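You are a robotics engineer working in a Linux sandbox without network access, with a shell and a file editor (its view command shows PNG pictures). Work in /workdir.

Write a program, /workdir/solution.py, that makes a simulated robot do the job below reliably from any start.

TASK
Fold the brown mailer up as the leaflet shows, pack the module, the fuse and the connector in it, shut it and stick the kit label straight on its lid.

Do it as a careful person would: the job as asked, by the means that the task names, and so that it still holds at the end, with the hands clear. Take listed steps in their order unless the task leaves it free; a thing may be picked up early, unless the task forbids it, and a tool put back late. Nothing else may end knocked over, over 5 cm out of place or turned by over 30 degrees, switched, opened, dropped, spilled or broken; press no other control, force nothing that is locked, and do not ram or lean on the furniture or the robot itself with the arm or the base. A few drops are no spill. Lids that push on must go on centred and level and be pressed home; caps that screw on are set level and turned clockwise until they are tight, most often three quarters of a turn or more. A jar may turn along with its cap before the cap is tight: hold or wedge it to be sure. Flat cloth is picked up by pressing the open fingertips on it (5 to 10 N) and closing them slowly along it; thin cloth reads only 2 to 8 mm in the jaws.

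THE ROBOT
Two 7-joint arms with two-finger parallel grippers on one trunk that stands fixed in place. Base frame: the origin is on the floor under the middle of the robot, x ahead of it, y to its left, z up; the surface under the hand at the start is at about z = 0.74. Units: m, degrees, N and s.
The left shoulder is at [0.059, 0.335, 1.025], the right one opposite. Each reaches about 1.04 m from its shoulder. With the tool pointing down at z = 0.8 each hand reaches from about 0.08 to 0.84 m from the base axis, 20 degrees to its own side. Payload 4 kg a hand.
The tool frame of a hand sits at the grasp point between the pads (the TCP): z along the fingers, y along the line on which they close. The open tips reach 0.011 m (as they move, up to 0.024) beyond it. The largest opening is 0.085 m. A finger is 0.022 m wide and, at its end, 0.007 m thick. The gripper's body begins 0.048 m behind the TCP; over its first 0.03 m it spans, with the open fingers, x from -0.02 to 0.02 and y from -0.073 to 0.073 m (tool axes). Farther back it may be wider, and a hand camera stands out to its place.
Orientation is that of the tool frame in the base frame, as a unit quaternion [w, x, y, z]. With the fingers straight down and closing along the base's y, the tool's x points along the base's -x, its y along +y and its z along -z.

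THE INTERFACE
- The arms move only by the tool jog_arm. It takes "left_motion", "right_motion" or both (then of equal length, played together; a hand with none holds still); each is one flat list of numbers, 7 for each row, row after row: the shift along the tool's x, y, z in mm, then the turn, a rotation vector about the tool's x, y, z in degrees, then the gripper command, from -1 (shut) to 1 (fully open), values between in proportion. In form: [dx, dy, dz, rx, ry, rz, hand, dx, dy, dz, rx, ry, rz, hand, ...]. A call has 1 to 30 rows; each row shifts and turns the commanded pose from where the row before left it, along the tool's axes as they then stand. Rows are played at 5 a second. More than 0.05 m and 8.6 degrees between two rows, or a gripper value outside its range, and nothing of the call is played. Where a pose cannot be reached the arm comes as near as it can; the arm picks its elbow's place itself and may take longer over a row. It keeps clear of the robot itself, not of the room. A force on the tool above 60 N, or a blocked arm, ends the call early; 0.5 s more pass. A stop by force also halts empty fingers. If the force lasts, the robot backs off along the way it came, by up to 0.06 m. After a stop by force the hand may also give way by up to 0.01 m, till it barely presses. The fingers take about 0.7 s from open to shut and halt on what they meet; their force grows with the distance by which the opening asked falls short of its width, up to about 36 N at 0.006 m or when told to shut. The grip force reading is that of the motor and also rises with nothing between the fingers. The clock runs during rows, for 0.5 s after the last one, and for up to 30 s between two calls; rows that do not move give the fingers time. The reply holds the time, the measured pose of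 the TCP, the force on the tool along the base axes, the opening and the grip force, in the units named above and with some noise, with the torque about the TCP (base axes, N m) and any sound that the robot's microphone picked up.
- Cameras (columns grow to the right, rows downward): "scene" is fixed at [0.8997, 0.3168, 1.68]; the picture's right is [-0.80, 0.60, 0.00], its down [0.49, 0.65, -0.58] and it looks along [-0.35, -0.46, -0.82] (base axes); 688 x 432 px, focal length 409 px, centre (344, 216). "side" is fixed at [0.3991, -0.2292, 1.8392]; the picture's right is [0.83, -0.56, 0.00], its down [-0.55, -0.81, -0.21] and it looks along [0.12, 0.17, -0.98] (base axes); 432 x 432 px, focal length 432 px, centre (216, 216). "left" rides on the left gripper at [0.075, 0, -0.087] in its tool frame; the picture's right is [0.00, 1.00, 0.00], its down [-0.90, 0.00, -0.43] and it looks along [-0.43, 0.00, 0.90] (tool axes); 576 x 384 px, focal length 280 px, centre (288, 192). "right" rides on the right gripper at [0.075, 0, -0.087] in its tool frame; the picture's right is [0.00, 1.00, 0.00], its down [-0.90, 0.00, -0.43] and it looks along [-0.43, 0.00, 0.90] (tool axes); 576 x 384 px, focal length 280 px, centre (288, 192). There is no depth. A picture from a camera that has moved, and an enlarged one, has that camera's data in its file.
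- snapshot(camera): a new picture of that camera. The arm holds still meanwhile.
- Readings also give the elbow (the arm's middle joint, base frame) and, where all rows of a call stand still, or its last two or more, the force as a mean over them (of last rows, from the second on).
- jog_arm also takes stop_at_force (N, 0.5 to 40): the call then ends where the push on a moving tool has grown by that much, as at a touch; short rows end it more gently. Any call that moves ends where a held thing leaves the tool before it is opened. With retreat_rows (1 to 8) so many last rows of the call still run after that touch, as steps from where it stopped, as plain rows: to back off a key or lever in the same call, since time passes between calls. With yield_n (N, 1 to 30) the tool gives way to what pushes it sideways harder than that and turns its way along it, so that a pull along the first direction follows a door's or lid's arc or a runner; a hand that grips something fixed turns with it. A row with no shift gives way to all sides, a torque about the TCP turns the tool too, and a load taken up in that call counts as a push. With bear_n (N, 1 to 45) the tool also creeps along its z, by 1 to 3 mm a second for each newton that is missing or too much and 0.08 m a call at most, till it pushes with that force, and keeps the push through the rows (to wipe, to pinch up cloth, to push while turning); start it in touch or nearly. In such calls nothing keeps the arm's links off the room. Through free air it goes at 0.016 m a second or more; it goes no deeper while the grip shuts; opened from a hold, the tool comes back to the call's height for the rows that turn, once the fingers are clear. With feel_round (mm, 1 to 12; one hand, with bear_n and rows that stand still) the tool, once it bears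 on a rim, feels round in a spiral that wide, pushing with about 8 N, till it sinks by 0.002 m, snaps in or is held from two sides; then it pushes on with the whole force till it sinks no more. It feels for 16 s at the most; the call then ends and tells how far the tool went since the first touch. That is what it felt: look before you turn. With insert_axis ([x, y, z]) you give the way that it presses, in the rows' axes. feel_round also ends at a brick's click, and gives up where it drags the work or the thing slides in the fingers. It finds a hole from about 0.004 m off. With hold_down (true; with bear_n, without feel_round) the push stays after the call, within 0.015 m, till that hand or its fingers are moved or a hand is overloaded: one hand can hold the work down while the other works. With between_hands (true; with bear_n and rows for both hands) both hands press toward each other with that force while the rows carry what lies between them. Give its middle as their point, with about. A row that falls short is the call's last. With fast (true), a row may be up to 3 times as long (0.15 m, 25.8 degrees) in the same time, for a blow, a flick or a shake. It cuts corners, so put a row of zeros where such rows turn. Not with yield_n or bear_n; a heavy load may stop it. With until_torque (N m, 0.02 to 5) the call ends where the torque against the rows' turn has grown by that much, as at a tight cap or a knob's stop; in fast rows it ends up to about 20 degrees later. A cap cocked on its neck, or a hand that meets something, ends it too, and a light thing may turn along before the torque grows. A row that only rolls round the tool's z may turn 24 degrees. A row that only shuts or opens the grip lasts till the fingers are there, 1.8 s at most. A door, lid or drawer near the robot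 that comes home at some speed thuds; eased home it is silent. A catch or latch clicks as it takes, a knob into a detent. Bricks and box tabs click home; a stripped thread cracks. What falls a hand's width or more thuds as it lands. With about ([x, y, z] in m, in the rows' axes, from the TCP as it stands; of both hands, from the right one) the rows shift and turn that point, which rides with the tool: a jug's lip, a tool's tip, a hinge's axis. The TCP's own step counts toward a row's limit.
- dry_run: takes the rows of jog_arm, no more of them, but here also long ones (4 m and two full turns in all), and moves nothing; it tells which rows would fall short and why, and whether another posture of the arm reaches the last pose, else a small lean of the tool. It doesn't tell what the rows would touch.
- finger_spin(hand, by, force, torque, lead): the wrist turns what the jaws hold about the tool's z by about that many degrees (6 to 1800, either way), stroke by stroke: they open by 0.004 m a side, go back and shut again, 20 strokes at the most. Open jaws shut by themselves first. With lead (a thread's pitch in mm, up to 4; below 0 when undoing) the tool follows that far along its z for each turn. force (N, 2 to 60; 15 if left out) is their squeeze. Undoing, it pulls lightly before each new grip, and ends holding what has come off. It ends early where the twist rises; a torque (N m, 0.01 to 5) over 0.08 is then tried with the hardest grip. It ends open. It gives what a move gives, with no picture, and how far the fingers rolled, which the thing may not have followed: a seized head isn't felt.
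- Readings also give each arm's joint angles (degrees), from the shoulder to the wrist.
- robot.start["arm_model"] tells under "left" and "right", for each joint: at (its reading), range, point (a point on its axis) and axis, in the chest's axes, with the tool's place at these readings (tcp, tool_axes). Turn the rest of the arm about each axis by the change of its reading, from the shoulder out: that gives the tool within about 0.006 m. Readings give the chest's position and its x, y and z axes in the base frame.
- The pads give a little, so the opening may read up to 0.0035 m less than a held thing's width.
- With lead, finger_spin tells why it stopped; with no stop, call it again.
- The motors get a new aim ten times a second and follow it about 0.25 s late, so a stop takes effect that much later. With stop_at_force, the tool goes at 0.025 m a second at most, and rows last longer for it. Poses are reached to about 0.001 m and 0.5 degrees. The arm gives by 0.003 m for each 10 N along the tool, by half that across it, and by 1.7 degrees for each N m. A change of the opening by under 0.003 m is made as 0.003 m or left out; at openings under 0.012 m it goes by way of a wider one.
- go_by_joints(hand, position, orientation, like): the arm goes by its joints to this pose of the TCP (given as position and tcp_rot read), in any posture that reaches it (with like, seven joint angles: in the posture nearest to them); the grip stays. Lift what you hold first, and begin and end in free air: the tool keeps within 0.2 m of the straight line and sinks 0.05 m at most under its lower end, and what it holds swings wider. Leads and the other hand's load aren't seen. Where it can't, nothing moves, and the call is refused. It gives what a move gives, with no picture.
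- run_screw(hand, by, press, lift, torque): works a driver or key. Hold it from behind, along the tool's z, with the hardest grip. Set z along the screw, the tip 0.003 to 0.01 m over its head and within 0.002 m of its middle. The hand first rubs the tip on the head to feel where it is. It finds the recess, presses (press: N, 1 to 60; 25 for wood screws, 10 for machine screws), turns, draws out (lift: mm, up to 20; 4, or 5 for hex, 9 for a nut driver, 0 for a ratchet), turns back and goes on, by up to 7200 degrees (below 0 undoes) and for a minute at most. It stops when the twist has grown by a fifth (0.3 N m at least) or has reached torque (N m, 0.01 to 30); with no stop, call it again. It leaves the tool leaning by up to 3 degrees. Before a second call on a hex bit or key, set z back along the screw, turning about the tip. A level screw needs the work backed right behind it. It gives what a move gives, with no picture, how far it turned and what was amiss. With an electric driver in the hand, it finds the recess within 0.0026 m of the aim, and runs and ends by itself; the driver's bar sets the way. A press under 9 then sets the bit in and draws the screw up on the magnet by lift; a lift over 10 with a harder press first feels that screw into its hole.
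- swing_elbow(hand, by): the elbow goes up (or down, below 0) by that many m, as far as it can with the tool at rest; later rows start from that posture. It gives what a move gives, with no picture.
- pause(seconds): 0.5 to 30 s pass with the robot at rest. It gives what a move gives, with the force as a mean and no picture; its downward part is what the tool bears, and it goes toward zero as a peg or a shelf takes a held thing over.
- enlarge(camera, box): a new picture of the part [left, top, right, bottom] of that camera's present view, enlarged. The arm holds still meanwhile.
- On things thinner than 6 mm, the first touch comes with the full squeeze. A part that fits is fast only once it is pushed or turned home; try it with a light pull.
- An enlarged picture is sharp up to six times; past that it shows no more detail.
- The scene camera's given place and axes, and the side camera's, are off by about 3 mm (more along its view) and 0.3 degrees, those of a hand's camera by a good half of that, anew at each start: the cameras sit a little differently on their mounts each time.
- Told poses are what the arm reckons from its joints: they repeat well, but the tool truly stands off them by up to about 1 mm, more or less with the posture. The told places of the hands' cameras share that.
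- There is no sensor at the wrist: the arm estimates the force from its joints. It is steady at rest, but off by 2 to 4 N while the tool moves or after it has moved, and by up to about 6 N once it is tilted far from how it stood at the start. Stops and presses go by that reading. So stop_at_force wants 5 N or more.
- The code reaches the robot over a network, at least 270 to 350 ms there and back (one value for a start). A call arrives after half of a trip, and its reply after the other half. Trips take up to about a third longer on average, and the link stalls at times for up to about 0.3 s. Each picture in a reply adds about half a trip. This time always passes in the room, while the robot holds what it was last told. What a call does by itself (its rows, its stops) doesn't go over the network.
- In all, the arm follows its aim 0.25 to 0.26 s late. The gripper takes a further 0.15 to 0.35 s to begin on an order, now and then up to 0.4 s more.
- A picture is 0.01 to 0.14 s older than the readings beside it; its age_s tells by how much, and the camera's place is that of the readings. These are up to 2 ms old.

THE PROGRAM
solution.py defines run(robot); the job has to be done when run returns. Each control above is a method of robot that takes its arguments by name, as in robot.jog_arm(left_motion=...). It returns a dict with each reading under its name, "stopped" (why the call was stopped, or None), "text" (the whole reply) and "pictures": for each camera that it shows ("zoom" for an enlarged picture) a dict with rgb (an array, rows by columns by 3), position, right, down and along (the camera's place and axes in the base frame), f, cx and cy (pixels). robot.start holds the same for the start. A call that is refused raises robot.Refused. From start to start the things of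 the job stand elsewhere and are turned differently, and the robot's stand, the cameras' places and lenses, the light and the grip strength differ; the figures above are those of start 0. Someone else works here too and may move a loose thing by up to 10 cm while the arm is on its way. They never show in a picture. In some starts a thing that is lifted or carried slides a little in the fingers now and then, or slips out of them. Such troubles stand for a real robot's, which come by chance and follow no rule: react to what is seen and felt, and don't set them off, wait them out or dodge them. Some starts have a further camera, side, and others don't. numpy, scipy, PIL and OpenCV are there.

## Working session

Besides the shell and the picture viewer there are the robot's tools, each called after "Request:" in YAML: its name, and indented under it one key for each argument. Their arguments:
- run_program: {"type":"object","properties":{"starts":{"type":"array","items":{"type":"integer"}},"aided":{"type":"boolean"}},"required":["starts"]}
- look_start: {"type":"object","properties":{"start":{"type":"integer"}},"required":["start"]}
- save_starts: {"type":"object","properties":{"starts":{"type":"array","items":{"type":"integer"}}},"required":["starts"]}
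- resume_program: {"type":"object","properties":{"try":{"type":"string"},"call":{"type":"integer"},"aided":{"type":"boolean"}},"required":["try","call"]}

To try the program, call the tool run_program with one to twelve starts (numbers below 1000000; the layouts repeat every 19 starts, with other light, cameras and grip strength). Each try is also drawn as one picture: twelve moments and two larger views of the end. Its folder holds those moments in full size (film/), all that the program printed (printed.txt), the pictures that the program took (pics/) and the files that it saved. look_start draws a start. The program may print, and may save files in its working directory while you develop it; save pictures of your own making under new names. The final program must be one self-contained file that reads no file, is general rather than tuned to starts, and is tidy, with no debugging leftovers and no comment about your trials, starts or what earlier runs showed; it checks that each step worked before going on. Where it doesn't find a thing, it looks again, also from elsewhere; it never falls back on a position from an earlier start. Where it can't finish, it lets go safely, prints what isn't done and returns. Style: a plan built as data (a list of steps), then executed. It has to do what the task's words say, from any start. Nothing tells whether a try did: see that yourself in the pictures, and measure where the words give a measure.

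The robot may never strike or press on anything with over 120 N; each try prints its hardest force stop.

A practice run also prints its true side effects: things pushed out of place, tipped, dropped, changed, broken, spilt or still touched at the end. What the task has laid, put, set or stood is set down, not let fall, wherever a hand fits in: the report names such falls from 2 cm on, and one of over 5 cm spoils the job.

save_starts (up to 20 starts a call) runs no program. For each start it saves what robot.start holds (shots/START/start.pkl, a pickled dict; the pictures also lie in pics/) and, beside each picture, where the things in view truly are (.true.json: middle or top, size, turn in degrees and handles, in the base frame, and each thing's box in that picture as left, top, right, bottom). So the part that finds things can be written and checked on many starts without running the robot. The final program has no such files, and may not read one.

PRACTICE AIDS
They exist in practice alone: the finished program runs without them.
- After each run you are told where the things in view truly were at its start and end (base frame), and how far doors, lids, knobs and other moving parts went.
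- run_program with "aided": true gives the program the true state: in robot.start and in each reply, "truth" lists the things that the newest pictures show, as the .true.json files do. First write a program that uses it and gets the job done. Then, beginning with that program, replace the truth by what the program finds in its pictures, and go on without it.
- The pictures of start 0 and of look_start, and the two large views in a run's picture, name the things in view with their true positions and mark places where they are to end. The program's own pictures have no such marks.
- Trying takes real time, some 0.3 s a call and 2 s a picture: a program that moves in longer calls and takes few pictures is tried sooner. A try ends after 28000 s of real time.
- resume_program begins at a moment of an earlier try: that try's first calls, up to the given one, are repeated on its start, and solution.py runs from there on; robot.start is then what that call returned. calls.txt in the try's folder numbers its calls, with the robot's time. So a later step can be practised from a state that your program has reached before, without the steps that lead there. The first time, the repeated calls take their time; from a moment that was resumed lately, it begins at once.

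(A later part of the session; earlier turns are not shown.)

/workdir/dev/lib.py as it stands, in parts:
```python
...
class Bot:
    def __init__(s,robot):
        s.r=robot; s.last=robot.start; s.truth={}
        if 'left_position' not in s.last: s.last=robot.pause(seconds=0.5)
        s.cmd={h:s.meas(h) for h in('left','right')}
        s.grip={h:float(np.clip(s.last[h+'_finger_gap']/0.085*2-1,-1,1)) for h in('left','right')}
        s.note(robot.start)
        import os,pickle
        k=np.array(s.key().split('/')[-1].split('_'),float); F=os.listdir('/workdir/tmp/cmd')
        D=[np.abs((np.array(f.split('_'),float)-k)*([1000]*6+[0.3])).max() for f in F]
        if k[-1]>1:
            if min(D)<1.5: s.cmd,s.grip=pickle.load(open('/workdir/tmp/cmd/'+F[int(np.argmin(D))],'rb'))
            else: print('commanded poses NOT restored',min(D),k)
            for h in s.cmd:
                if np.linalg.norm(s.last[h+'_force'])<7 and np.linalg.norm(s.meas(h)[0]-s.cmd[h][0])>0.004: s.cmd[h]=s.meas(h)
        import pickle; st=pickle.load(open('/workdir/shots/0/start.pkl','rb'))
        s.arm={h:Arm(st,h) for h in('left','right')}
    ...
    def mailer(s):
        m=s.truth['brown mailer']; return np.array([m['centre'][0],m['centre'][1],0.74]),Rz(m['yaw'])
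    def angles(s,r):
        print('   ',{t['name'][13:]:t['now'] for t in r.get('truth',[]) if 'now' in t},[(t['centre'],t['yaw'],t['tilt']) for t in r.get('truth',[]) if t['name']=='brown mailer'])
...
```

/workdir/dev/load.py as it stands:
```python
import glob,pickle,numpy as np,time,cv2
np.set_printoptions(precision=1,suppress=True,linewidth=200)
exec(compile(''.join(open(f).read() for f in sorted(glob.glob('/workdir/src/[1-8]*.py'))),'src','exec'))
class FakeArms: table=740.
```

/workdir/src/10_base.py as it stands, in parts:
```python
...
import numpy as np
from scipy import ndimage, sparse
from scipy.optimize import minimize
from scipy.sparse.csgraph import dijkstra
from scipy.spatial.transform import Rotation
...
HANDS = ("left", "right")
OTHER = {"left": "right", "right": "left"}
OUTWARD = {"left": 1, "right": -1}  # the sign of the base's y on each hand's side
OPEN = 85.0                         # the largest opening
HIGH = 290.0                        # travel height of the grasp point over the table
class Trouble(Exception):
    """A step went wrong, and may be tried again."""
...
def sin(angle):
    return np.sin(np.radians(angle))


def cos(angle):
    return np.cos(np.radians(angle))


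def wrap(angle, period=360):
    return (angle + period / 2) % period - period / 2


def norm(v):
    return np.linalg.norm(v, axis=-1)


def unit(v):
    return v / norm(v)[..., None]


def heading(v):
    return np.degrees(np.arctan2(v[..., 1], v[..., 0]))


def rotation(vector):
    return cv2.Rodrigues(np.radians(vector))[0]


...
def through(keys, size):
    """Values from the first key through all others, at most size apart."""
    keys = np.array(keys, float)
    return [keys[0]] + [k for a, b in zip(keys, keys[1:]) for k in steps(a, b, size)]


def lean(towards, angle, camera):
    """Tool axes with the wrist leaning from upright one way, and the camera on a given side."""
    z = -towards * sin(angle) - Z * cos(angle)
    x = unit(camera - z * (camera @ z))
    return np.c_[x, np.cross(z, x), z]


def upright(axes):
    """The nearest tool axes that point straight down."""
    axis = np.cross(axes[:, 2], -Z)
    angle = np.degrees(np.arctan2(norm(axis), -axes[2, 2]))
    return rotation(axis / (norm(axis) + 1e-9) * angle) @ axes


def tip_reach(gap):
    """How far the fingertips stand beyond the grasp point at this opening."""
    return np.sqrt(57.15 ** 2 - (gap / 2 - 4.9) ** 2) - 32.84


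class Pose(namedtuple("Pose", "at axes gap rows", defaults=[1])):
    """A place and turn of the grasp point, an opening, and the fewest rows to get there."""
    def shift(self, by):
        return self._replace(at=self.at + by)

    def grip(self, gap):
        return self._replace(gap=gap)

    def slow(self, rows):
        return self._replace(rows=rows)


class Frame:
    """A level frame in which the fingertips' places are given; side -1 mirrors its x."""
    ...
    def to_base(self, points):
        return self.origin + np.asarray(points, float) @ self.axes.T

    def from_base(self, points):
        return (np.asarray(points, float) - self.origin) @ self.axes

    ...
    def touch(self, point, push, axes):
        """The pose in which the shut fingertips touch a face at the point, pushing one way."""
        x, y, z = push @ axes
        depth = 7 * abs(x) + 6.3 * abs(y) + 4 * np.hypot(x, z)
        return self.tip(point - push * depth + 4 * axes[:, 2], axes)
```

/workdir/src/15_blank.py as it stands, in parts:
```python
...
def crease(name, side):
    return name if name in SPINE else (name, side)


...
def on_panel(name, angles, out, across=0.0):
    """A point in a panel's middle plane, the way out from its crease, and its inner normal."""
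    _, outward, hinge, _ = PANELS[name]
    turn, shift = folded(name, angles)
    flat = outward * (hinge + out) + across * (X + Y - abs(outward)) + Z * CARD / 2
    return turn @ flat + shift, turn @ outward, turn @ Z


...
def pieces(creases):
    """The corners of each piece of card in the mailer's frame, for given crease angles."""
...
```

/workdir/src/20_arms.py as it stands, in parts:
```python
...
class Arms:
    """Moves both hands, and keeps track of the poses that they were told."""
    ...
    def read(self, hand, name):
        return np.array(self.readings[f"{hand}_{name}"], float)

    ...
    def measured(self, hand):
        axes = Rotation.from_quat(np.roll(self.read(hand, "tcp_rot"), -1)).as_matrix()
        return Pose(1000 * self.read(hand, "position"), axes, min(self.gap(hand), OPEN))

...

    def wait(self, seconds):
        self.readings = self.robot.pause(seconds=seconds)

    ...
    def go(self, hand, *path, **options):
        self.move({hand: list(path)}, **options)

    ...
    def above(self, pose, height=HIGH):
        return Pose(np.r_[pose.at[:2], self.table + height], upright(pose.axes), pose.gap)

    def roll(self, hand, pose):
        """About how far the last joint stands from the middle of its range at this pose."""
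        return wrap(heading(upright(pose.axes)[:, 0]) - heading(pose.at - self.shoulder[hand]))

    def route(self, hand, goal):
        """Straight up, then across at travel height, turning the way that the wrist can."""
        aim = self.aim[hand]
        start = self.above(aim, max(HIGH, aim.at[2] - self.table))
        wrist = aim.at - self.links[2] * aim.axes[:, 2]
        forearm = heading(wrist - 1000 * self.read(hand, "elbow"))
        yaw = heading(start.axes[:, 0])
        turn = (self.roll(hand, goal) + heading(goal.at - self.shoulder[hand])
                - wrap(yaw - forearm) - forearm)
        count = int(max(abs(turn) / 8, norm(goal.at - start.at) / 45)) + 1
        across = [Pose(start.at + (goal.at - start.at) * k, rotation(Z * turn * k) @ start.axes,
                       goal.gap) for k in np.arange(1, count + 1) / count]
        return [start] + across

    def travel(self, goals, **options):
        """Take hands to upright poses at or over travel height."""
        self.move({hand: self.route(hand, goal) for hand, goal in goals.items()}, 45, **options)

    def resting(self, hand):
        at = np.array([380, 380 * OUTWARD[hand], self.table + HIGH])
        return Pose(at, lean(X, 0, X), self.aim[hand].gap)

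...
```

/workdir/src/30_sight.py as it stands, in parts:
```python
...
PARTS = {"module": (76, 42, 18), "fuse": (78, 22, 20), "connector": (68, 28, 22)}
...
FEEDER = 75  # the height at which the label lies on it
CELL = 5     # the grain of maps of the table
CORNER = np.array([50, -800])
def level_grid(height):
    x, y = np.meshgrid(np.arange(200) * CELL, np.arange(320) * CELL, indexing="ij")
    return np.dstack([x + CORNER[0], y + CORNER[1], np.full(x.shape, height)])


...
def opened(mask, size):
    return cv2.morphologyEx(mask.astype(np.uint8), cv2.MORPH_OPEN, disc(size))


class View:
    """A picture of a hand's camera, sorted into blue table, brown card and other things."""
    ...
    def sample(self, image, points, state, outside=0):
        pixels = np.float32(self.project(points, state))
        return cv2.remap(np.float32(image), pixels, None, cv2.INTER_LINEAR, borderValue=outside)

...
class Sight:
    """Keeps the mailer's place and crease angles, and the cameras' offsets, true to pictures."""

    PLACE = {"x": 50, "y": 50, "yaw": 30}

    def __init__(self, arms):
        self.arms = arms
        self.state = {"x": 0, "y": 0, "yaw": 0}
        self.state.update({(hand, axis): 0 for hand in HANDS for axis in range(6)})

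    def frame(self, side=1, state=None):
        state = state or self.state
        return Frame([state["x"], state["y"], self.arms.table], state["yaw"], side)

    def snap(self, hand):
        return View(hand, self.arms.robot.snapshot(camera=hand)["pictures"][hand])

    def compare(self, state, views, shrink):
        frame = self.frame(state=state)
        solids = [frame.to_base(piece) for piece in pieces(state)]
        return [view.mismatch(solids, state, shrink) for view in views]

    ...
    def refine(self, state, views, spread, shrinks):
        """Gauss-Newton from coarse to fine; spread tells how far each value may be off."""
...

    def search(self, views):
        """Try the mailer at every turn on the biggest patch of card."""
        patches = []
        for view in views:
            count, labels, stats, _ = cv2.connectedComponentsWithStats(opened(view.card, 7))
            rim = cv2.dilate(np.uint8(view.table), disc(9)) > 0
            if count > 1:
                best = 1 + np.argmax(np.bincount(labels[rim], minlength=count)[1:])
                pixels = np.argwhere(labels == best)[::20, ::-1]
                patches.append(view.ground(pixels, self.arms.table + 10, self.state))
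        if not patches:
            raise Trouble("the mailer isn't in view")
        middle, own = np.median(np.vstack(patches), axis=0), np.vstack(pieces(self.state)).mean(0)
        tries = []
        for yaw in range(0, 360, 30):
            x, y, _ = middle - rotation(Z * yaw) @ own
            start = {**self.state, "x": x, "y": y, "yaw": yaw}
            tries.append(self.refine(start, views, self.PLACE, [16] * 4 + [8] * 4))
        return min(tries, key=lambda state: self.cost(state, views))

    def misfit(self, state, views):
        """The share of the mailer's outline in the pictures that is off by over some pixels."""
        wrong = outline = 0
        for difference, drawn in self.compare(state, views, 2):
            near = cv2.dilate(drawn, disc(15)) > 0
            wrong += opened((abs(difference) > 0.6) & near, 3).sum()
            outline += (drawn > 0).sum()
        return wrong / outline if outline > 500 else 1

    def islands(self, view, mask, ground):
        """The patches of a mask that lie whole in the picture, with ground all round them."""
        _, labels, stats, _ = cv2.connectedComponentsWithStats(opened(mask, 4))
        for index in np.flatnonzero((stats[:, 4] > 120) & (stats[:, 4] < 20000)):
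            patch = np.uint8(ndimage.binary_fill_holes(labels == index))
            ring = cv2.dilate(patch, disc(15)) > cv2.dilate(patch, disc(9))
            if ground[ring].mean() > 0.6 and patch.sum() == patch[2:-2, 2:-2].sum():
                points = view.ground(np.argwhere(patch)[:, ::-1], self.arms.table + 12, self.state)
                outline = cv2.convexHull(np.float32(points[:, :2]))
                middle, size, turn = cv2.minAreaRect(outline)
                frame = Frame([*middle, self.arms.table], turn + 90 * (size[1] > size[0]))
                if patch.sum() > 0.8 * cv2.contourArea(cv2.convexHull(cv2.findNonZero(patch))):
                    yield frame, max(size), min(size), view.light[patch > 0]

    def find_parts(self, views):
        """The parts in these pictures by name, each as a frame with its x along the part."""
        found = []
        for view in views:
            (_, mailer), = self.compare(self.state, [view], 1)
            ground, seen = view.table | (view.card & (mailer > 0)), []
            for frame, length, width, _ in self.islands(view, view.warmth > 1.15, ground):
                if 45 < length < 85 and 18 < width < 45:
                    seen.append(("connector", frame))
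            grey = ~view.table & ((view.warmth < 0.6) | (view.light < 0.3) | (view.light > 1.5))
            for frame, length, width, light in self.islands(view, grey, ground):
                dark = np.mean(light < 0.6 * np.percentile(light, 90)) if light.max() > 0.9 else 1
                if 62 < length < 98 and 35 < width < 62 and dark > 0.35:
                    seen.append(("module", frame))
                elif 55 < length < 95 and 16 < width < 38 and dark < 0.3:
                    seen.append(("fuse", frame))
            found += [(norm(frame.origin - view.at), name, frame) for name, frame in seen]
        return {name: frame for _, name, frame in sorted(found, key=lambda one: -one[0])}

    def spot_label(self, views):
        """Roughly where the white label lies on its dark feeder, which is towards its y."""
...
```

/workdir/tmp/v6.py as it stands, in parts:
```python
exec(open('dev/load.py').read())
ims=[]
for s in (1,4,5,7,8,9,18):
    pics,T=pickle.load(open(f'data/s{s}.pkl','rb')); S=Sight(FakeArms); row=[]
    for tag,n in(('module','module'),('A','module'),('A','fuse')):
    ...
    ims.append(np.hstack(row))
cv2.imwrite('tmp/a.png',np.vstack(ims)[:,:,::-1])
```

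View /workdir/tmp/lay.png

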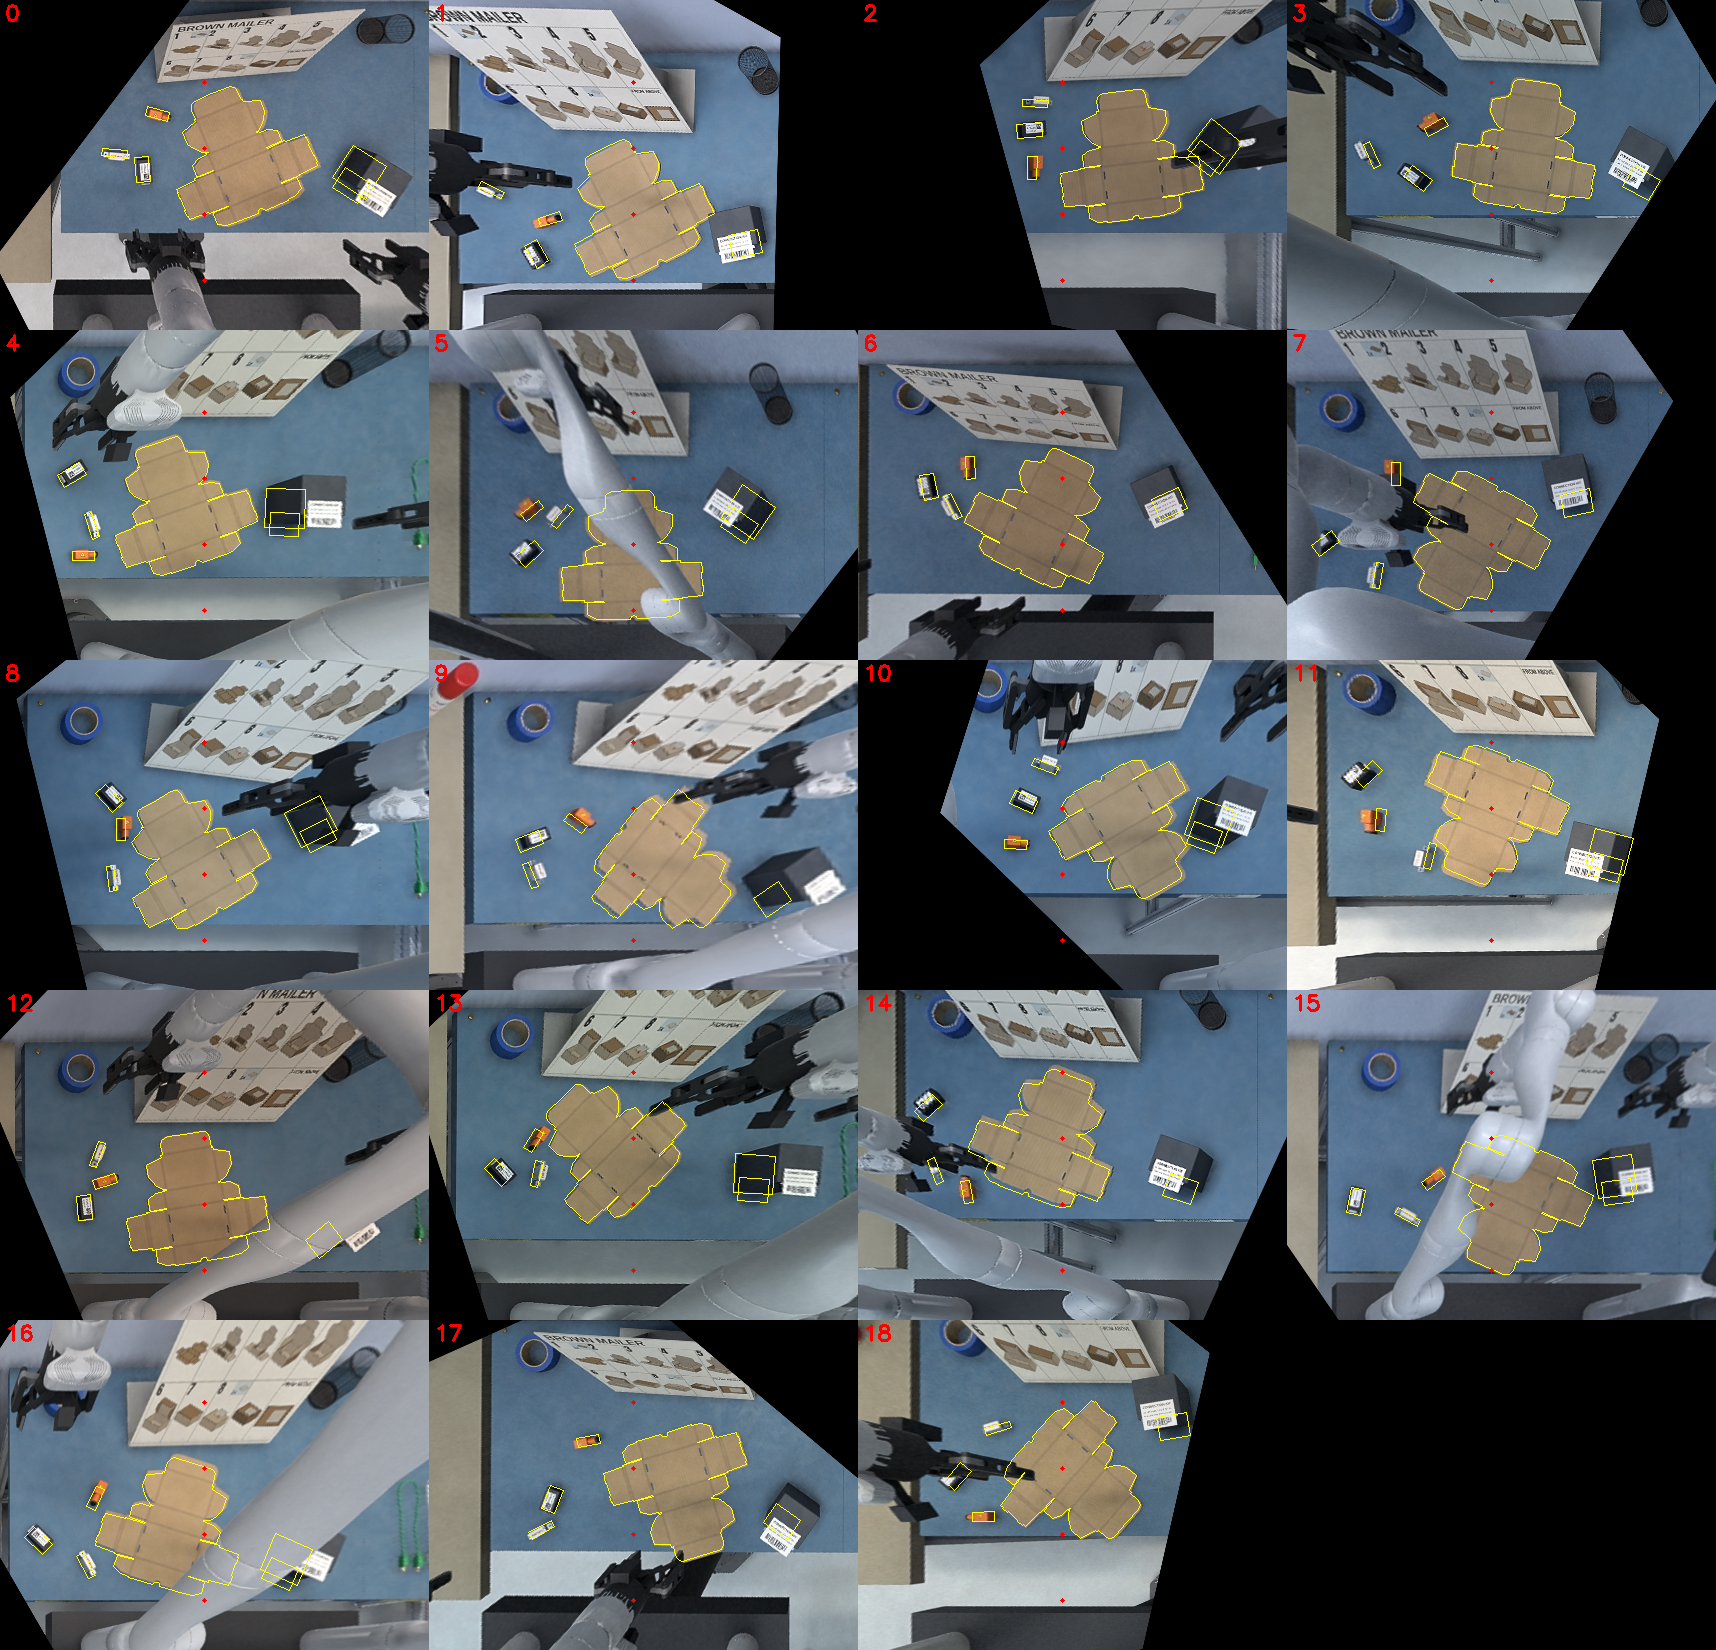

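```bash
cd /workdir && python3 - <<'E'
s=open('src/20_arms.py').read()
s=s.replace('''    def wait(self, seconds):''','''    def trim(self, hand):
        """In free air, count the hand's sag out of the moves to come."""
        self.aim[hand] = self.measured(hand).grip(self.aim[hand].gap)

    def wait(self, seconds):''')
s=s.replace('''    def resting(self, hand):''','''    def approach(self, hand, *path):
        """Travel to over the first pose, then follow the poses through free air."""
        self.travel({hand: self.above(path[0])})
        self.go(hand, *path)
        self.trim(hand)

    def withdraw(self, hand, distance, gap=None):
        """Ease off what the hand bears on, open it if asked, and back out along its fingers."""
        eased = self.measured(hand).shift(Z).grip(self.aim[hand].gap)
        loose = eased.grip(eased.gap if gap is None else gap)
        self.go(hand, eased.slow(3), loose.slow(5), loose.shift(-distance * eased.axes[:, 2]))

    def viewpoint(self, hand, target, camera=X, distance=HIGH):
        """A pose that points at the target, as upright as the arm's reach allows."""
        home = unit((self.shoulder[hand] - target) * [1, 1, 0])
        for angle in range(0, 41, 5):
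            axes = lean(home, angle, camera)
            pose = Pose(target - axes[:, 2] * distance / cos(angle), axes, OPEN)
            if self.slack(hand, pose.at, axes) > 12:
                break
        return pose

    def resting(self, hand):''')
s=s.replace('''        across = [Pose(start.at + (goal.at - start.at) * k, rotation(Z * turn * k) @ start.axes,
                       goal.gap) for k in np.arange(1, count + 1) / count]
        return [start] + across''','''        tilt = Rotation.from_matrix(upright(goal.axes).T @ goal.axes).as_rotvec(degrees=True)
        return [start] + [Pose(start.at + (goal.at - start.at) * k,
                               rotation(Z * turn * k) @ start.axes @ rotation(tilt * k), goal.gap)
                          for k in np.arange(1, count + 1) / count]''')
s=s.replace("Take hands to upright poses at or over travel height.","Take hands to poses at or over travel height.")
open('src/20_arms.py','w').write(s)

s=open('src/30_sight.py').read()
s=s.replace('''        self.state.update({(hand, axis): 0 for hand in HANDS for axis in range(6)})
''','''        self.state.update({key: 0 for key in self.MOUNTS})
        self.loose = set()  # the creases that have been bent and aren't locked
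        self.parts = {}
''')
s=s.replace('''    PLACE = {"x": 50, "y": 50, "yaw": 30}
''','''    PLACE = {"x": 50, "y": 50, "yaw": 30}
    MOUNTS = {(hand, axis): spread for hand in HANDS
              for axis, spread in enumerate([2, 2, 3, 1.2, 1.2, 1.2])}
''')
s=s.replace('''    def snap(self''','''    def angles(self, side=1):
        return {name: self.state.get(crease(name, side), 0) for name in PANELS}

    def snap(self''')
s=s.replace('''    def islands(''','''    def update(self, views, expected=None):
        """Fit the mailer to new pictures, given the angles that its creases should now have."""
        expected = expected or {}
        self.loose |= set(expected)
        spread = {**self.PLACE, **{key: 20 if key in expected else 4 for key in self.loose}}

        def fit(start):
            return self.refine(start, views, spread, [8, 8, 4, 4, 4, 2, 2, 1, 1])

        fits = [fit({**self.state, **expected})]
        if self.misfit(fits[0], views) > 0.004:
            for start in (self.state, {**self.state, **expected}):
                for key in list(expected) * 2:
                    start = min(({**start, key: angle} for angle in range(0, 121, 10)),
                                key=lambda state: self.cost(state, views))
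                fits.append(fit(start))
        if min(self.misfit(state, views) for state in fits) > 0.02:
            fits.append(fit(self.search({**self.state, **expected}, views)))
        best = min(fits, key=lambda state: self.cost(state, views))
        if self.misfit(best, views) > 0.06:
            raise Trouble("the mailer doesn't look as it should")
        self.state = best
        self.parts.update(self.find_parts(views))

    def islands(''')
s=s.replace("def search(self, views):","def search(self, state, views):")
a=s.index('    def search('); b=s.index('    def misfit(')
s=s[:a]+s[a:b].replace("self.state","state").replace("key=lambda state: self.cost(state, views)","key=lambda tried: self.cost(tried, views)")+s[b:]
s=s.replace('''            (_, mailer), = self.compare(self.state, [view], 1)
            ground, seen = view.table | (view.card & (mailer > 0)), []
''','''            ground, seen = self.ground(view), []
''')
s=s.replace('''    def islands(''','''    def ground(self, view):
        """The pixels that show the table or the mailer."""
        (_, mailer), = self.compare(self.state, [view], 1)
        return view.table | (view.card & (mailer > 0))

    def islands(''')
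open('src/30_sight.py','w').write(s)
E
cat > src/40_room.py <<'E'
# ---------------------------------------------------------------- room on the table

LEVEL = 20   # the step between the heights at which the room is mapped
STAND = 165  # the robot's stand is as high as the table, up to this x


def hull(pose):
    """Points on the outside of a hand at this pose."""
    tip, half = tip_reach(pose.gap), pose.gap / 2
    slices = [(-11, 11, half + 8, tip), (-13, 13, half + 31, tip - 49), (-20, 20, 74, -70),
              (-53, 100, 22, -88), (-46, 78, 47, -145), (-50, 50, 50, -230), (-55, 55, 55, -310)]
    points = [(x, y, z) for low, high, wide, z in slices
              for x in (low, high) for y in (-wide, wide)]
    return pose.at + np.array(points) @ pose.axes.T


def skin(creases):
    """Points all over the mailer's edges, in its own frame."""
    edges = [np.linspace(piece[::2], np.roll(piece[::2], 1, 0), 3) for piece in pieces(creases)]
    points = np.vstack([edge.reshape(-1, 3) for edge in edges])
    return points[np.unique(np.round(points / 15), axis=0, return_index=True)[1]]


class Room:
    """A map of what stands on the table, apart from the mailer and the parts."""

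    def __init__(self, arms, sight, views, label):
        self.arms, self.sight = arms, sight
        self.points = points = level_grid(arms.table)
        blue = sum(view.sample(opened(view.table, 5), points, sight.state) for view in views) > 0.5
        free = sum(view.sample(sight.ground(view), points, sight.state) for view in views) > 0.5
        self.edge = np.median([points[row.argmax(), 0, 0] for row in blue.T if row.sum() > 40])
        free |= points[..., 0] < self.edge + 15
        for part in sight.parts.values():
            free |= (abs(part.from_base(points)[..., :2]) < [60, 45]).all(-1)
        x, y, _ = np.moveaxis(label.from_base(points), -1, 0)
        feeder = (abs(x) < 62) & (y > -37) & (y < 110)
        free |= ndimage.binary_dilation(feeder, iterations=6)
        # A thing is taken to be the taller, the farther in from the bare table it lies.
        height = np.minimum(2.8 * CELL * ndimage.distance_transform_edt(opened(~free, 3)), 280)
        height[feeder] = FEEDER + 4
        height[points[..., 0] < STAND] = 1
        self.distance = np.array([CELL * (ndimage.distance_transform_edt(height <= z)
                                          - ndimage.distance_transform_edt(height > z))
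                                  for z in range(0, 280, LEVEL)] + [np.full(height.shape, 999)])

    def clearance(self, points):
        """The level distance from each point to the nearest thing that is as high."""
        cells = np.round((points[..., :2] - CORNER) / CELL).astype(int)
        level = ((points[..., 2] - self.arms.table) // LEVEL).astype(int)
        index = np.ravel_multi_index((level, cells[..., 0], cells[..., 1]), self.distance.shape,
                                     mode="clip")
        return self.distance.take(index)

    def crowds(self, points, place, reach=58):
        """Whether any low one of the points comes within reach of a part at this place."""
        near = norm(points[..., :2] - place[..., :2]) < reach
        return (near & (points[..., 2] < self.arms.table + 32)).any(-1)

    def hindrance(self, centres, yaw, shape, stances):
        """How bad each place is for the mailer at this turn, with hands in these stances."""
        turn = rotation(Z * yaw)
        points = centres[..., None, :] + shape @ turn.T
        cost = (np.maximum(0, 35 - self.clearance(points).min(-1)) / 5) ** 2
        floor = centres[..., 0] - 91 * abs(cos(yaw)) - 57 * abs(sin(yaw))
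        cost += (np.maximum(0, self.edge + 45 - floor) / 15) ** 2
        lying = (shape @ turn.T)[shape[:, 2] < 10, 0].min()
        cost += np.maximum(0, self.edge - centres[..., 0] - lying) / 40
        for hand, pose in stances:
            slack = self.arms.slack(hand, centres + turn @ pose.at, turn @ pose.axes)
            cost += (np.maximum(0, 14 - slack) / 4) ** 2
        low = points[..., shape[:, 2] < 32, :]
        return cost + sum(self.crowds(low, part.origin) for part in self.sight.parts.values())

    def plan_slide(self, start, turn, creases, grips, stances):
        """The cheapest way to slide the mailer through a turn to a place fit for the stances.

        Gives its cost, the mailer's frames on the way, and all the points that it takes up.
        """
        offsets = np.meshgrid(np.arange(-240, 241, 10), np.arange(-300, 301, 10), [0], indexing="ij")
        centres = start.origin + np.concatenate(offsets, -1)
        moving, working = (np.vstack([skin(creases)] + [hull(pose) for _, pose in poses])
                           for poses in (grips, stances))
        yaws = through([start.yaw, start.yaw + turn], 3)
        costs = [0.1 * self.hindrance(centres, yaw, moving, grips) for yaw in yaws]
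        stages = [0] * 12 + list(range(len(yaws))) + [len(yaws) - 1] * 20
        moves = [(i, j) for i in (0, -1, 1) for j in (0, -1, 1)]
        total, choices = np.where(norm(centres - start.origin) < 1, 0, np.inf), []
        for stage in stages:
            options = np.array([ndimage.shift(np.minimum(total, 1e9), move, order=0, cval=1e9)
                                + 0.04 * np.hypot(*move) for move in moves])
            choices.append(options.argmin(0))
            total = options.min(0) + costs[stage] * (1 if 0 < stage < len(yaws) - 1 else 0.2)
        total += self.hindrance(centres, yaws[-1], working, stances)
        cell, way = np.unravel_index(total.argmin(), total.shape), []
        for stage, choice in zip(stages[::-1], choices[::-1]):
            way.insert(0, [*centres[cell], yaws[stage]])
            cell = tuple(np.subtract(cell, moves[choice[cell]]))
        way = np.array([[*start.origin, start.yaw]] + way)
        way = way[np.r_[True, norm(np.diff(way, axis=0)) > 0]]
        way = ndimage.uniform_filter1d(np.pad(way, ((1, 1), (0, 0)), "edge"), 3, 0, mode="nearest")
        frames = [Frame(place[:3], place[3]) for place in way]
        taken = [frame.to_base(moving) for frame in frames] + [frames[-1].to_base(working)]
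        return total.min(), frames, np.vstack(taken)

    def parking(self, name, taken, hand):
        """The nearest bare place for a part that is out of the way and within reach."""
        places, parts = self.points[::2, ::2].reshape(-1, 3), self.sight.parts
        low = taken[taken[:, 2] < self.arms.table + 32]
        away, _ = KDTree(low[:, :2]).query(places[:, :2])
        for other in set(parts) - {name}:
            away = np.minimum(away, norm(places - parts[other].origin) - 25)
        space = np.minimum.reduce([away - 75, self.clearance(places + Z) - 55,
                                   self.clearance(places + Z * 120) - 120,
                                   places[:, 0] - self.edge - 55])
        slack = self.arms.slack(hand, places + Z * HIGH, lean(X, 0, X))
        cost = (norm(places - parts[name].origin) + 30 * np.maximum(0, -space)
                + 50 * np.maximum(0, 10 - slack))
        if space[cost.argmin()] < -15:
            raise Trouble(f"there is no room to put the {name} aside")
        return places[cost.argmin()]


E
sed -i 's/from scipy.sparse.csgraph import dijkstra/from scipy.spatial import KDTree/; s/from scipy import ndimage, sparse/from scipy import ndimage/' src/10_base.py
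cat > src/50_poses.py <<'E'
# ---------------------------------------------------------------- the hands' poses on the mailer

OWN = Frame([0, 0, 0], 0)  # gives poses in the mailer's own frame
BACK, FRONT, SIDE = ("back", "lid", "flap"), ("front",), ("outer", "strip", "inner")
LENGTH = {"front": 57.1, "flap": 50.1, "inner": 54.8}


def carried(pose, frame):
    """A pose of the mailer's own frame, with the mailer at this frame."""
    return Pose(frame.to_base(pose.at), frame.axes @ pose.axes, pose.gap)


def in_notch(frame, corner, camera, play=1.0):
    """Shut fingers standing on the table, between an ear and a side wall."""
    place = np.r_[np.multiply(corner, [145.3 + play, 68.5 + play]), 0.7]
    return frame.tip(place, lean(X, 0, camera * Y))


def on_floor(frame, x, y, towards, tilt, camera):
    """Shut fingers that hold the floor down."""
    return frame.touch(np.array([x, y, CARD]), -Z, lean(towards, tilt, camera))


def on_front(frame, wall=90, gap=0.0):
    """Fingers astride the front wall, near the end opposite the frame's x."""
    point, _, _ = on_panel("front", {"front": wall}, 24, -55)
    return frame.tip(point, lean(-Y, 90 - wall, -X), gap)


def behind(frame, name, angles, out, across, axes, off=0.0):
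    """Shut fingertips against the outer face of a panel."""
    point, _, normal = on_panel(name, angles, out, across)
    return frame.touch(point - normal * (CARD / 2 + off), normal, axes)


class Fork:
    """An open hand that works the free edge of a row of panels with its outer finger."""

    def __init__(self, frame, names, across):
        self.frame, self.names, self.across = frame, names, across
        self.outward = PANELS[names[0]].outward
        self.camera, self.gap = (-Y, 40) if names == SIDE else (-X, 50)

    def edge(self, angles):
        name = self.names[-1]
        point, _, normal = on_panel(name, dict(zip(self.names, angles)), LENGTH[name], self.across)
        return point - normal * CARD / 2

    def at(self, point, tilt):
        return self.frame.tip(point, lean(self.outward, tilt, self.camera), self.gap, self.outward)

    def beside(self, off, height, tilt):
        """Off the edge of the flat panels."""
        return self.at(self.edge([]) + self.outward * off + Z * height, tilt)

    def rubbing(self, angles, push):
        """Pushing on the edge itself, which then rises with the pad."""
        slope = sum(angles)
        inward = self.outward * cos(slope) * push + Z * (1 + 0.4 * max(push, 0) * sin(slope))
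        return self.at(self.edge(angles) - inward, 7)

    def under(self, *key):
        """Reaching under the edge; the key holds the creases' angles, a depth and a tilt."""
        *angles, depth, tilt = key
        slope = max(sum(angles), 90 - tilt)
        point = self.edge(angles) - depth * (self.outward * cos(slope) + Z * sin(slope))
        return self.at(np.maximum(point, [-np.inf, -np.inf, 4.5]), tilt)

    def sweep(self, *keys):
        return [self.under(*key) for key in through(keys, 4)]


def astride(frame, outer, strip, inner, out, tilt, gap=None, off=0.0):
    """One finger on the inner wall's outer face, the other just outside the outer wall."""
    point, _, normal = on_panel("inner", dict(zip(SIDE, (outer, strip, inner))), out, -6)
    point = point - normal * (CARD / 2 + off)
    return frame.tip(point, lean(X, tilt, -Y), gap or (92.8 - point[0]) / cos(tilt), -X)


def on_flap(frame, angles, out, across, gap=0.0):
    """Fingers astride the flap, reaching down it as far as out from its crease."""
    point, along, _ = on_panel("flap", angles, out, across)
    return frame.tip(point, lean(along, 90, X), gap)


def outside(name, lid, flap, out):
    """A point on the outer face of the lid or the flap, with the back wall upright."""
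    point, _, normal = on_panel(name, {"back": 90, "lid": lid, "flap": flap}, out)
    return point - normal * CARD / 2, normal


def hooking(frame, lid, flap, out, tilt, off=0.0):
    """The front finger of an open hand on the flap, drawing the lid over by it."""
    point, normal = outside("flap", lid, flap, out)
    thickness = 6.3 * max(0, -normal @ (Y * cos(tilt) + Z * sin(tilt)))
    return frame.tip(point - normal * (off + thickness), lean(-Y, tilt, X), 50, -Y)


def spanning(frame, lid, flap, out, short):
    """One finger on the flap and one on the lid, which sets the angle between the two."""
    front, _ = outside("flap", lid, flap, out)
    span = outside("lid", lid, flap, 109.7 - short)[0] - front
    return frame.tip(front, lean(-Y, heading(span[1:]), X), norm(span), -Y)


def on_lid(frame, lid, tilt, gap):
    """The rear finger of an open hand on the lid."""
    return frame.tip(outside("lid", lid, 0, 76.7)[0], lean(-Y, tilt, X), gap, Y)


def flat_hands(side):
    """The hand at the lid's end and the one at the front's, with the blank laid sideways."""
    return ("right", "left")[::side]


def side_hand(side):
    """The hand at this end of the mailer, once the lid is towards the robot."""
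    return "left" if side > 0 else "right"


def wall_stances(side):
    """The poses that take up most room and reach in raising the back and the front wall."""
    frame, (lid_hand, front_hand) = Frame([0, 0, 0], 0, side), flat_hands(side)
    return [(front_hand, on_floor(frame, 0, -32, -Y, 50, -X)),
            (lid_hand, Fork(frame, BACK, 0).beside(8, 4.5, 38)),
            (lid_hand, Fork(frame, BACK, 0).under(8, 20, 2, 22, 45)),
            (lid_hand, on_floor(frame, 60, 13, X, 30, -Y)),
            (front_hand, Fork(frame, FRONT, -28).beside(8, 4.5, 38))]


def tray_stances():
    """The poses that take up most room and reach in all the work after that."""
    stances = [("left", spanning(OWN, 72, 109, 26, 33)), ("left", spanning(OWN, 56, 114, 33, 36)),
               ("right", OWN.tip(np.array([-100, 25, 70]), lean(-X, 65, -Y), 14))]
    for side in (1, -1):
        frame = Frame([0, 0, 0], 0, side)
        stances += [(side_hand(side), pose) for pose in (
            Fork(frame, SIDE, -6).beside(12, 5, 45), frame.tip(Z * 260, lean(X, 0, -Y)),
            frame.tip(np.array([170, -90, 30]), lean(X, 45, -Y)))]
    return stances


E
cat > src/60_job.py <<'E'
# ---------------------------------------------------------------- the steps

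RAISED = {"back": 89, "lid": -3, "front": 89}


class Job:
    """The steps of the job. Each looks before it acts, and raises Trouble if it didn't work."""

    def __init__(self, robot):
        self.arms = Arms(robot)
        self.sight = Sight(self.arms)
        self.room = self.label = None
        self.side = 1  # which way round the blank is laid for its first two folds

    # ---- looking

    def rest(self, *hands):
        self.arms.travel({hand: self.arms.resting(hand) for hand in hands})

    def view(self, hand, target, camera=X, distance=HIGH):
        self.arms.travel({hand: self.arms.viewpoint(hand, target, camera, distance)})
        return self.sight.snap(hand)

    def look(self, hands, expected=None, at=(0, 0, 0)):
        """Look at the mailer with these hands, each from its own side, and fit it anew."""
        middle = self.sight.frame().to_base(at)
        self.arms.travel({hand: self.arms.viewpoint(hand, middle + Y * 170 * OUTWARD[hand])
                          for hand in hands})
        self.sight.update([self.sight.snap(hand) for hand in hands], expected)

    def survey(self):
        """Find the mailer, the parts and the label, true the cameras and map the table."""
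        arms, sight, views = self.arms, self.sight, []
        for x, tilt in ((400, 0), (560, 25)):
            arms.travel({hand: Pose(np.array([x, 240 * OUTWARD[hand], arms.table + 390]),
                                    lean(-X, tilt, X), OPEN) for hand in HANDS})
            views += [sight.snap(hand) for hand in HANDS]
        sight.state = sight.search(sight.state, views)
        for hand in HANDS:
            for camera in (Y, -Y):
                self.rest(OTHER[hand])
                views.append(self.view(hand, sight.frame().to_base(Y * 45), camera, 320))
        sight.update(views)
        sight.state = sight.refine(sight.state, views, {**sight.PLACE, **sight.MOUNTS}, [2, 2, 1])
        if sight.misfit(sight.state, views) > 0.01:
            raise Trouble("the pictures of the mailer don't agree")
        self.label = sight.spot_label(views)
        for x, y in ((620, 300), (350, 380), (500, 150)):
            for hand in HANDS:
                if len(sight.parts) < len(PARTS) or self.label is None:
                    self.rest(OTHER[hand])
                    views.append(self.view(hand, np.array([x, y * OUTWARD[hand], arms.table])))
                    sight.parts, self.label = sight.find_parts(views), sight.spot_label(views)
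        missing = [name for name in PARTS if name not in sight.parts] + ["label"] * (not self.label)
        if missing:
            raise Trouble("not found: " + ", ".join(missing))
        self.room = Room(arms, sight, views, self.label)

    # ---- making room and moving the mailer

    def cage(self, start, turn):
        """For each hand the notch and the camera's side that suit this turn of the blank."""
        middle, end = (Frame(start.origin, start.yaw + turn * k) for k in (0.5, 1))
        corner = max(([145, 68], [145, -68], [-145, 68], [-145, -68]),
                     key=lambda corner: (middle.axes[:2, :2] @ corner)[1])
        return {hand: min(((np.sign(corner) * OUTWARD[hand], camera) for camera in (1, -1)),
                          key=lambda notch: max(abs(self.arms.roll(hand, in_notch(frame, *notch)))
                                                for frame in (start, middle, end)))
                for hand in HANDS}

    def plan_laying(self, side):
        start = self.sight.frame()
        turn = wrap(90 + 90 * side - start.yaw)
        grips = [(hand, in_notch(OWN, *notch)) for hand, notch in self.cage(start, turn).items()]
        cost, frames, taken = self.room.plan_slide(start, turn, {}, grips, wall_stances(side))
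        return cost + abs(turn) / 60 + max(0, abs(turn) - 135), frames, taken

    def plan_turning(self, start):
        side = self.side
        grips = [(side_hand(-side), on_front(Frame([0, 0, 0], 0, side)))]
        return self.room.plan_slide(start, wrap(90 - start.yaw), RAISED, grips, tray_stances())


E
cat > tmp/v7.py <<'E'
exec(open('dev/load.py').read())
class Rb: start=pickle.load(open('shots/0/start.pkl','rb'))
import sys; ims=[]
for s in map(int,sys.argv[1:]):
    pics,T=pickle.load(open(f'data/s{s}.pkl','rb'))
    J=Job(Rb); S=J.sight; v=[View(c,p) for c,t,p in pics if t in 'ABC' and c in HANDS]
    S.state=S.search(S.state,v[:4]); S.update(v); J.label=S.spot_label(v); R=J.room=Room(J.arms,S,v,J.label)
    t=time.time(); P={sd:J.plan_laying(sd) for sd in(1,-1)}; J.side=sd=min(P,key=lambda k:P[k][0]); c,F,tk=P[sd]; c2,F2,tk2=J.plan_turning(F[-1]); tk=np.vstack([tk,tk2])
    sl=lambda f,st:round(min(J.arms.slack(h,*carried(p,f)[:2]) for h,p in st))
    im=np.dstack([np.where(R.distance[0]>0,255,60+8*(R.distance>0).sum(0))]*3).astype(np.uint8); im[R.points[...,0]<R.edge]//=2; im=cv2.resize(im,None,fx=2,fy=2,interpolation=0)
    px=lambda p:np.int32((np.asarray(p)[...,:2]-CORNER)/2.5)[...,::-1]
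    for p in tk[tk[:,2]<772]: cv2.circle(im,tuple(map(int,px(p))),0,(200,200,150))
    for f,cr,col in((F[0],{},(0,0,0)),(F[-1],{},(0,0,255)),(F2[-1],RAISED,(255,0,0))):
        for pc in pieces(cr): cv2.polylines(im,[px(f.to_base(pc[::2]))],1,col)
    pk=[]
    for n,f in list(S.parts.items()):
        cv2.circle(im,tuple(map(int,px(f.origin))),15,(0,160,0))
        if R.crowds(tk,f.origin):
            try: q=R.parking(n,tk,'left'); S.parts[n]=Frame(q,0); cv2.arrowedLine(im,tuple(map(int,px(f.origin))),tuple(map(int,px(q))),(0,160,0)); pk.append(n[0])
            except Trouble as e: pk.append('FAIL')
    print(s,'edge',R.edge,'side',sd,np.array([P[1][0],P[-1][0],c2]),F[-1].origin[:2],sl(F[-1],wall_stances(sd)),F2[-1].origin[:2],sl(F2[-1],tray_stances()),'clear',R.clearance(tk).min().round(),pk,round(time.time()-t))
    im=im[::-1,::-1][30:,60:-60].copy(); cv2.putText(im,str(s),(5,25),0,1,(0,0,255),2); ims.append(im)
while len(ims)%4: ims.append(ims[0]*0)
cv2.imwrite('tmp/a.png',np.vstack([np.hstack(ims[i:i+4]) for i in range(0,len(ims),4)]))
E
python3 tmp/v7.py 1 4 5 6 7 8 9 18
```

```text
1 edge 200.0 side -1 [8.4 5.1 1. ] [416.2   7.9] 18 [506.2  57.9] 17 clear 10.0 ['c'] 8
4 edge 295.0 side -1 [ 6.   3.  19.4] [518.5  64.3] 19 [388.5 124.3] 14 clear 15.0 ['c', 'f'] 8
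5 edge 195.0 side -1 [8.8 8.6 4.8] [408.5   2.9] 18 [ 298.5 -237.1] 6 clear 10.0 ['c', 'm', 'f'] 7
6 edge 245.0 side 1 [2.7 3.4 0.4] [418.7  65.4] 22 [418.7  75.4] 18 clear 16.0 ['f'] 7
7 edge 200.0 side -1 [9.4 1.4 0.4] [420.6  40.6] 13 [420.6 130.6] 20 clear 35.0 [] 8
8 edge 245.0 side 1 [5.3 5.7 2. ] [408.   41.6] 20 [ 348.  -198.4] 12 clear 32.0 ['c'] 8
9 edge 245.0 side 1 [ 2.5 12.7  1.4] [461.5  47.1] 30 [411.5  47.1] 17 clear 28.0 ['c', 'f'] 7
18 edge 395.0 side 1 [ 2.2 17.1  2.1] [584.9   1.8] 37 [494.9  -8.2] 12 clear 35.0 ['c'] 7
```

View /workdir/tmp/a.png

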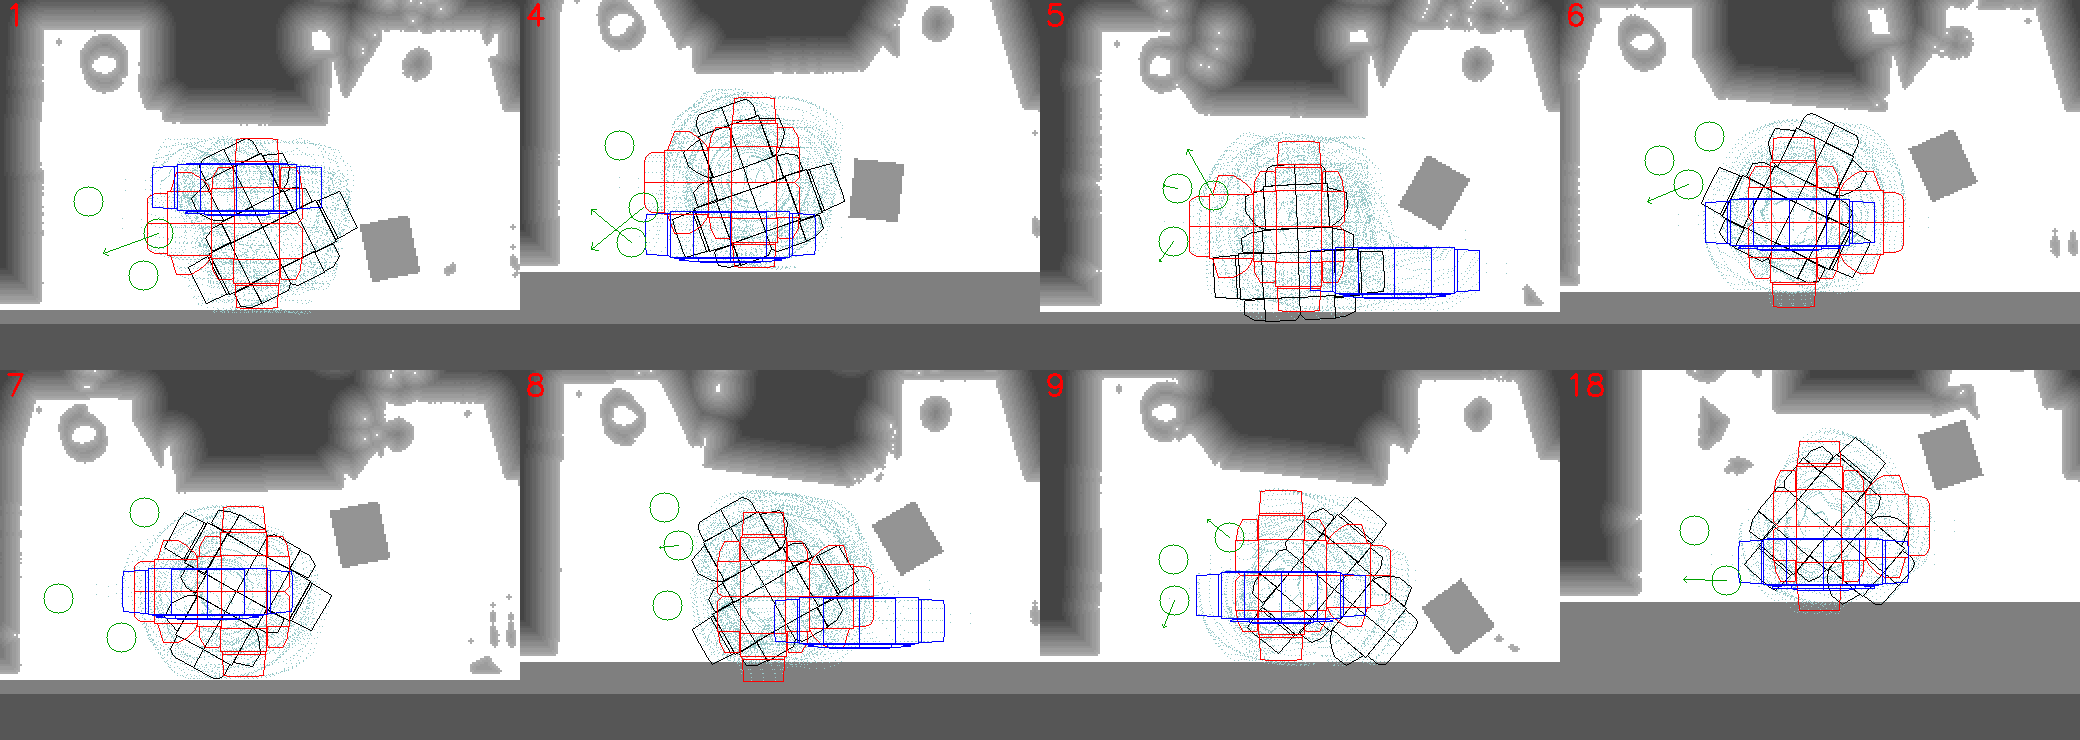

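```bash
cd /workdir && cat > tmp/v8.py <<'E'
exec(open('dev/load.py').read())
class Rb: start=pickle.load(open('shots/0/start.pkl','rb'))
J=Job(Rb)
for x in (330,380,430,480,530):
    for y in (-100,0,100):
        f=Frame([x,y,740],90); print(x,y,[round(J.arms.slack(h,*carried(p,f)[:2])) for h,p in tray_stances()])
for s in (4,5):
    pics,T=pickle.load(open(f'data/s{s}.pkl','rb'))
    J=Job(Rb); S=J.sight; v=[View(c,p) for c,t,p in pics if t in 'ABC' and c in HANDS]
    S.state=S.search(S.state,v[:4]); S.update(v); J.label=S.spot_label(v); R=J.room=Room(J.arms,S,v,J.label)
    for x in (380,430,480):
      for y in (0,100):
        f=Frame([x,y,740],90); print(s,x,y,[round(R.clearance(hull(carried(p,f))).min()) for h,p in tray_stances()])
E
python3 tmp/v8.py
```

```text
330 -100 [35, 43, 12, 6, 38, 22, 19, 44, 29]
330 0 [43, 51, 4, 10, 44, 23, 10, 44, 23]
330 100 [47, 46, 3, 19, 44, 29, 7, 38, 22]
380 -100 [27, 37, 19, 16, 35, 31, 27, 45, 38]
380 0 [36, 45, 13, 19, 42, 32, 19, 42, 33]
380 100 [41, 49, 12, 27, 46, 38, 16, 35, 32]
430 -100 [16, 29, 28, 25, 31, 41, 35, 43, 48]
430 0 [28, 38, 22, 28, 39, 42, 28, 39, 43]
430 100 [34, 44, 21, 35, 43, 48, 25, 31, 42]
480 -100 [-12, 15, 36, 34, 26, 52, 44, 40, 58]
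480 0 [17, 31, 31, 37, 35, 53, 37, 35, 53]
480 100 [25, 37, 30, 44, 40, 58, 35, 26, 52]
530 -100 [-12, -12, 46, 45, 18, 64, 54, 36, 60]
530 0 [-12, 20, 41, 47, 30, 64, 47, 30, 65]
530 100 [14, 29, 40, 54, 37, 60, 45, 17, 64]
4 380 0 [165, 335, 50, 141, 491, 180, 20, 491, -45]
4 380 100 [265, 335, 81, 45, 490, 80, 20, 490, -15]
4 430 0 [170, 285, 5, 140, 441, 183, -25, 441, -45]
4 430 100 [255, 285, 60, 40, 440, 85, -32, 440, -10]
4 480 0 [175, 235, -36, 140, 391, 163, -51, 391, -20]
4 480 100 [205, 235, 60, 41, 390, 80, -45, 390, -5]
5 380 0 [195, 225, 89, 85, 381, 125, 10, 381, -22]
5 380 100 [200, 230, 160, -15, 385, 25, 58, 385, 61]
5 430 0 [145, 175, 49, 85, 331, 100, -36, 331, -18]
5 430 100 [150, 180, 139, -20, 335, 30, 25, 335, 72]
5 480 0 [95, 125, 38, 85, 281, 54, -45, 281, 11]
5 480 100 [100, 130, 136, -15, 285, 30, 25, 285, 40]
```

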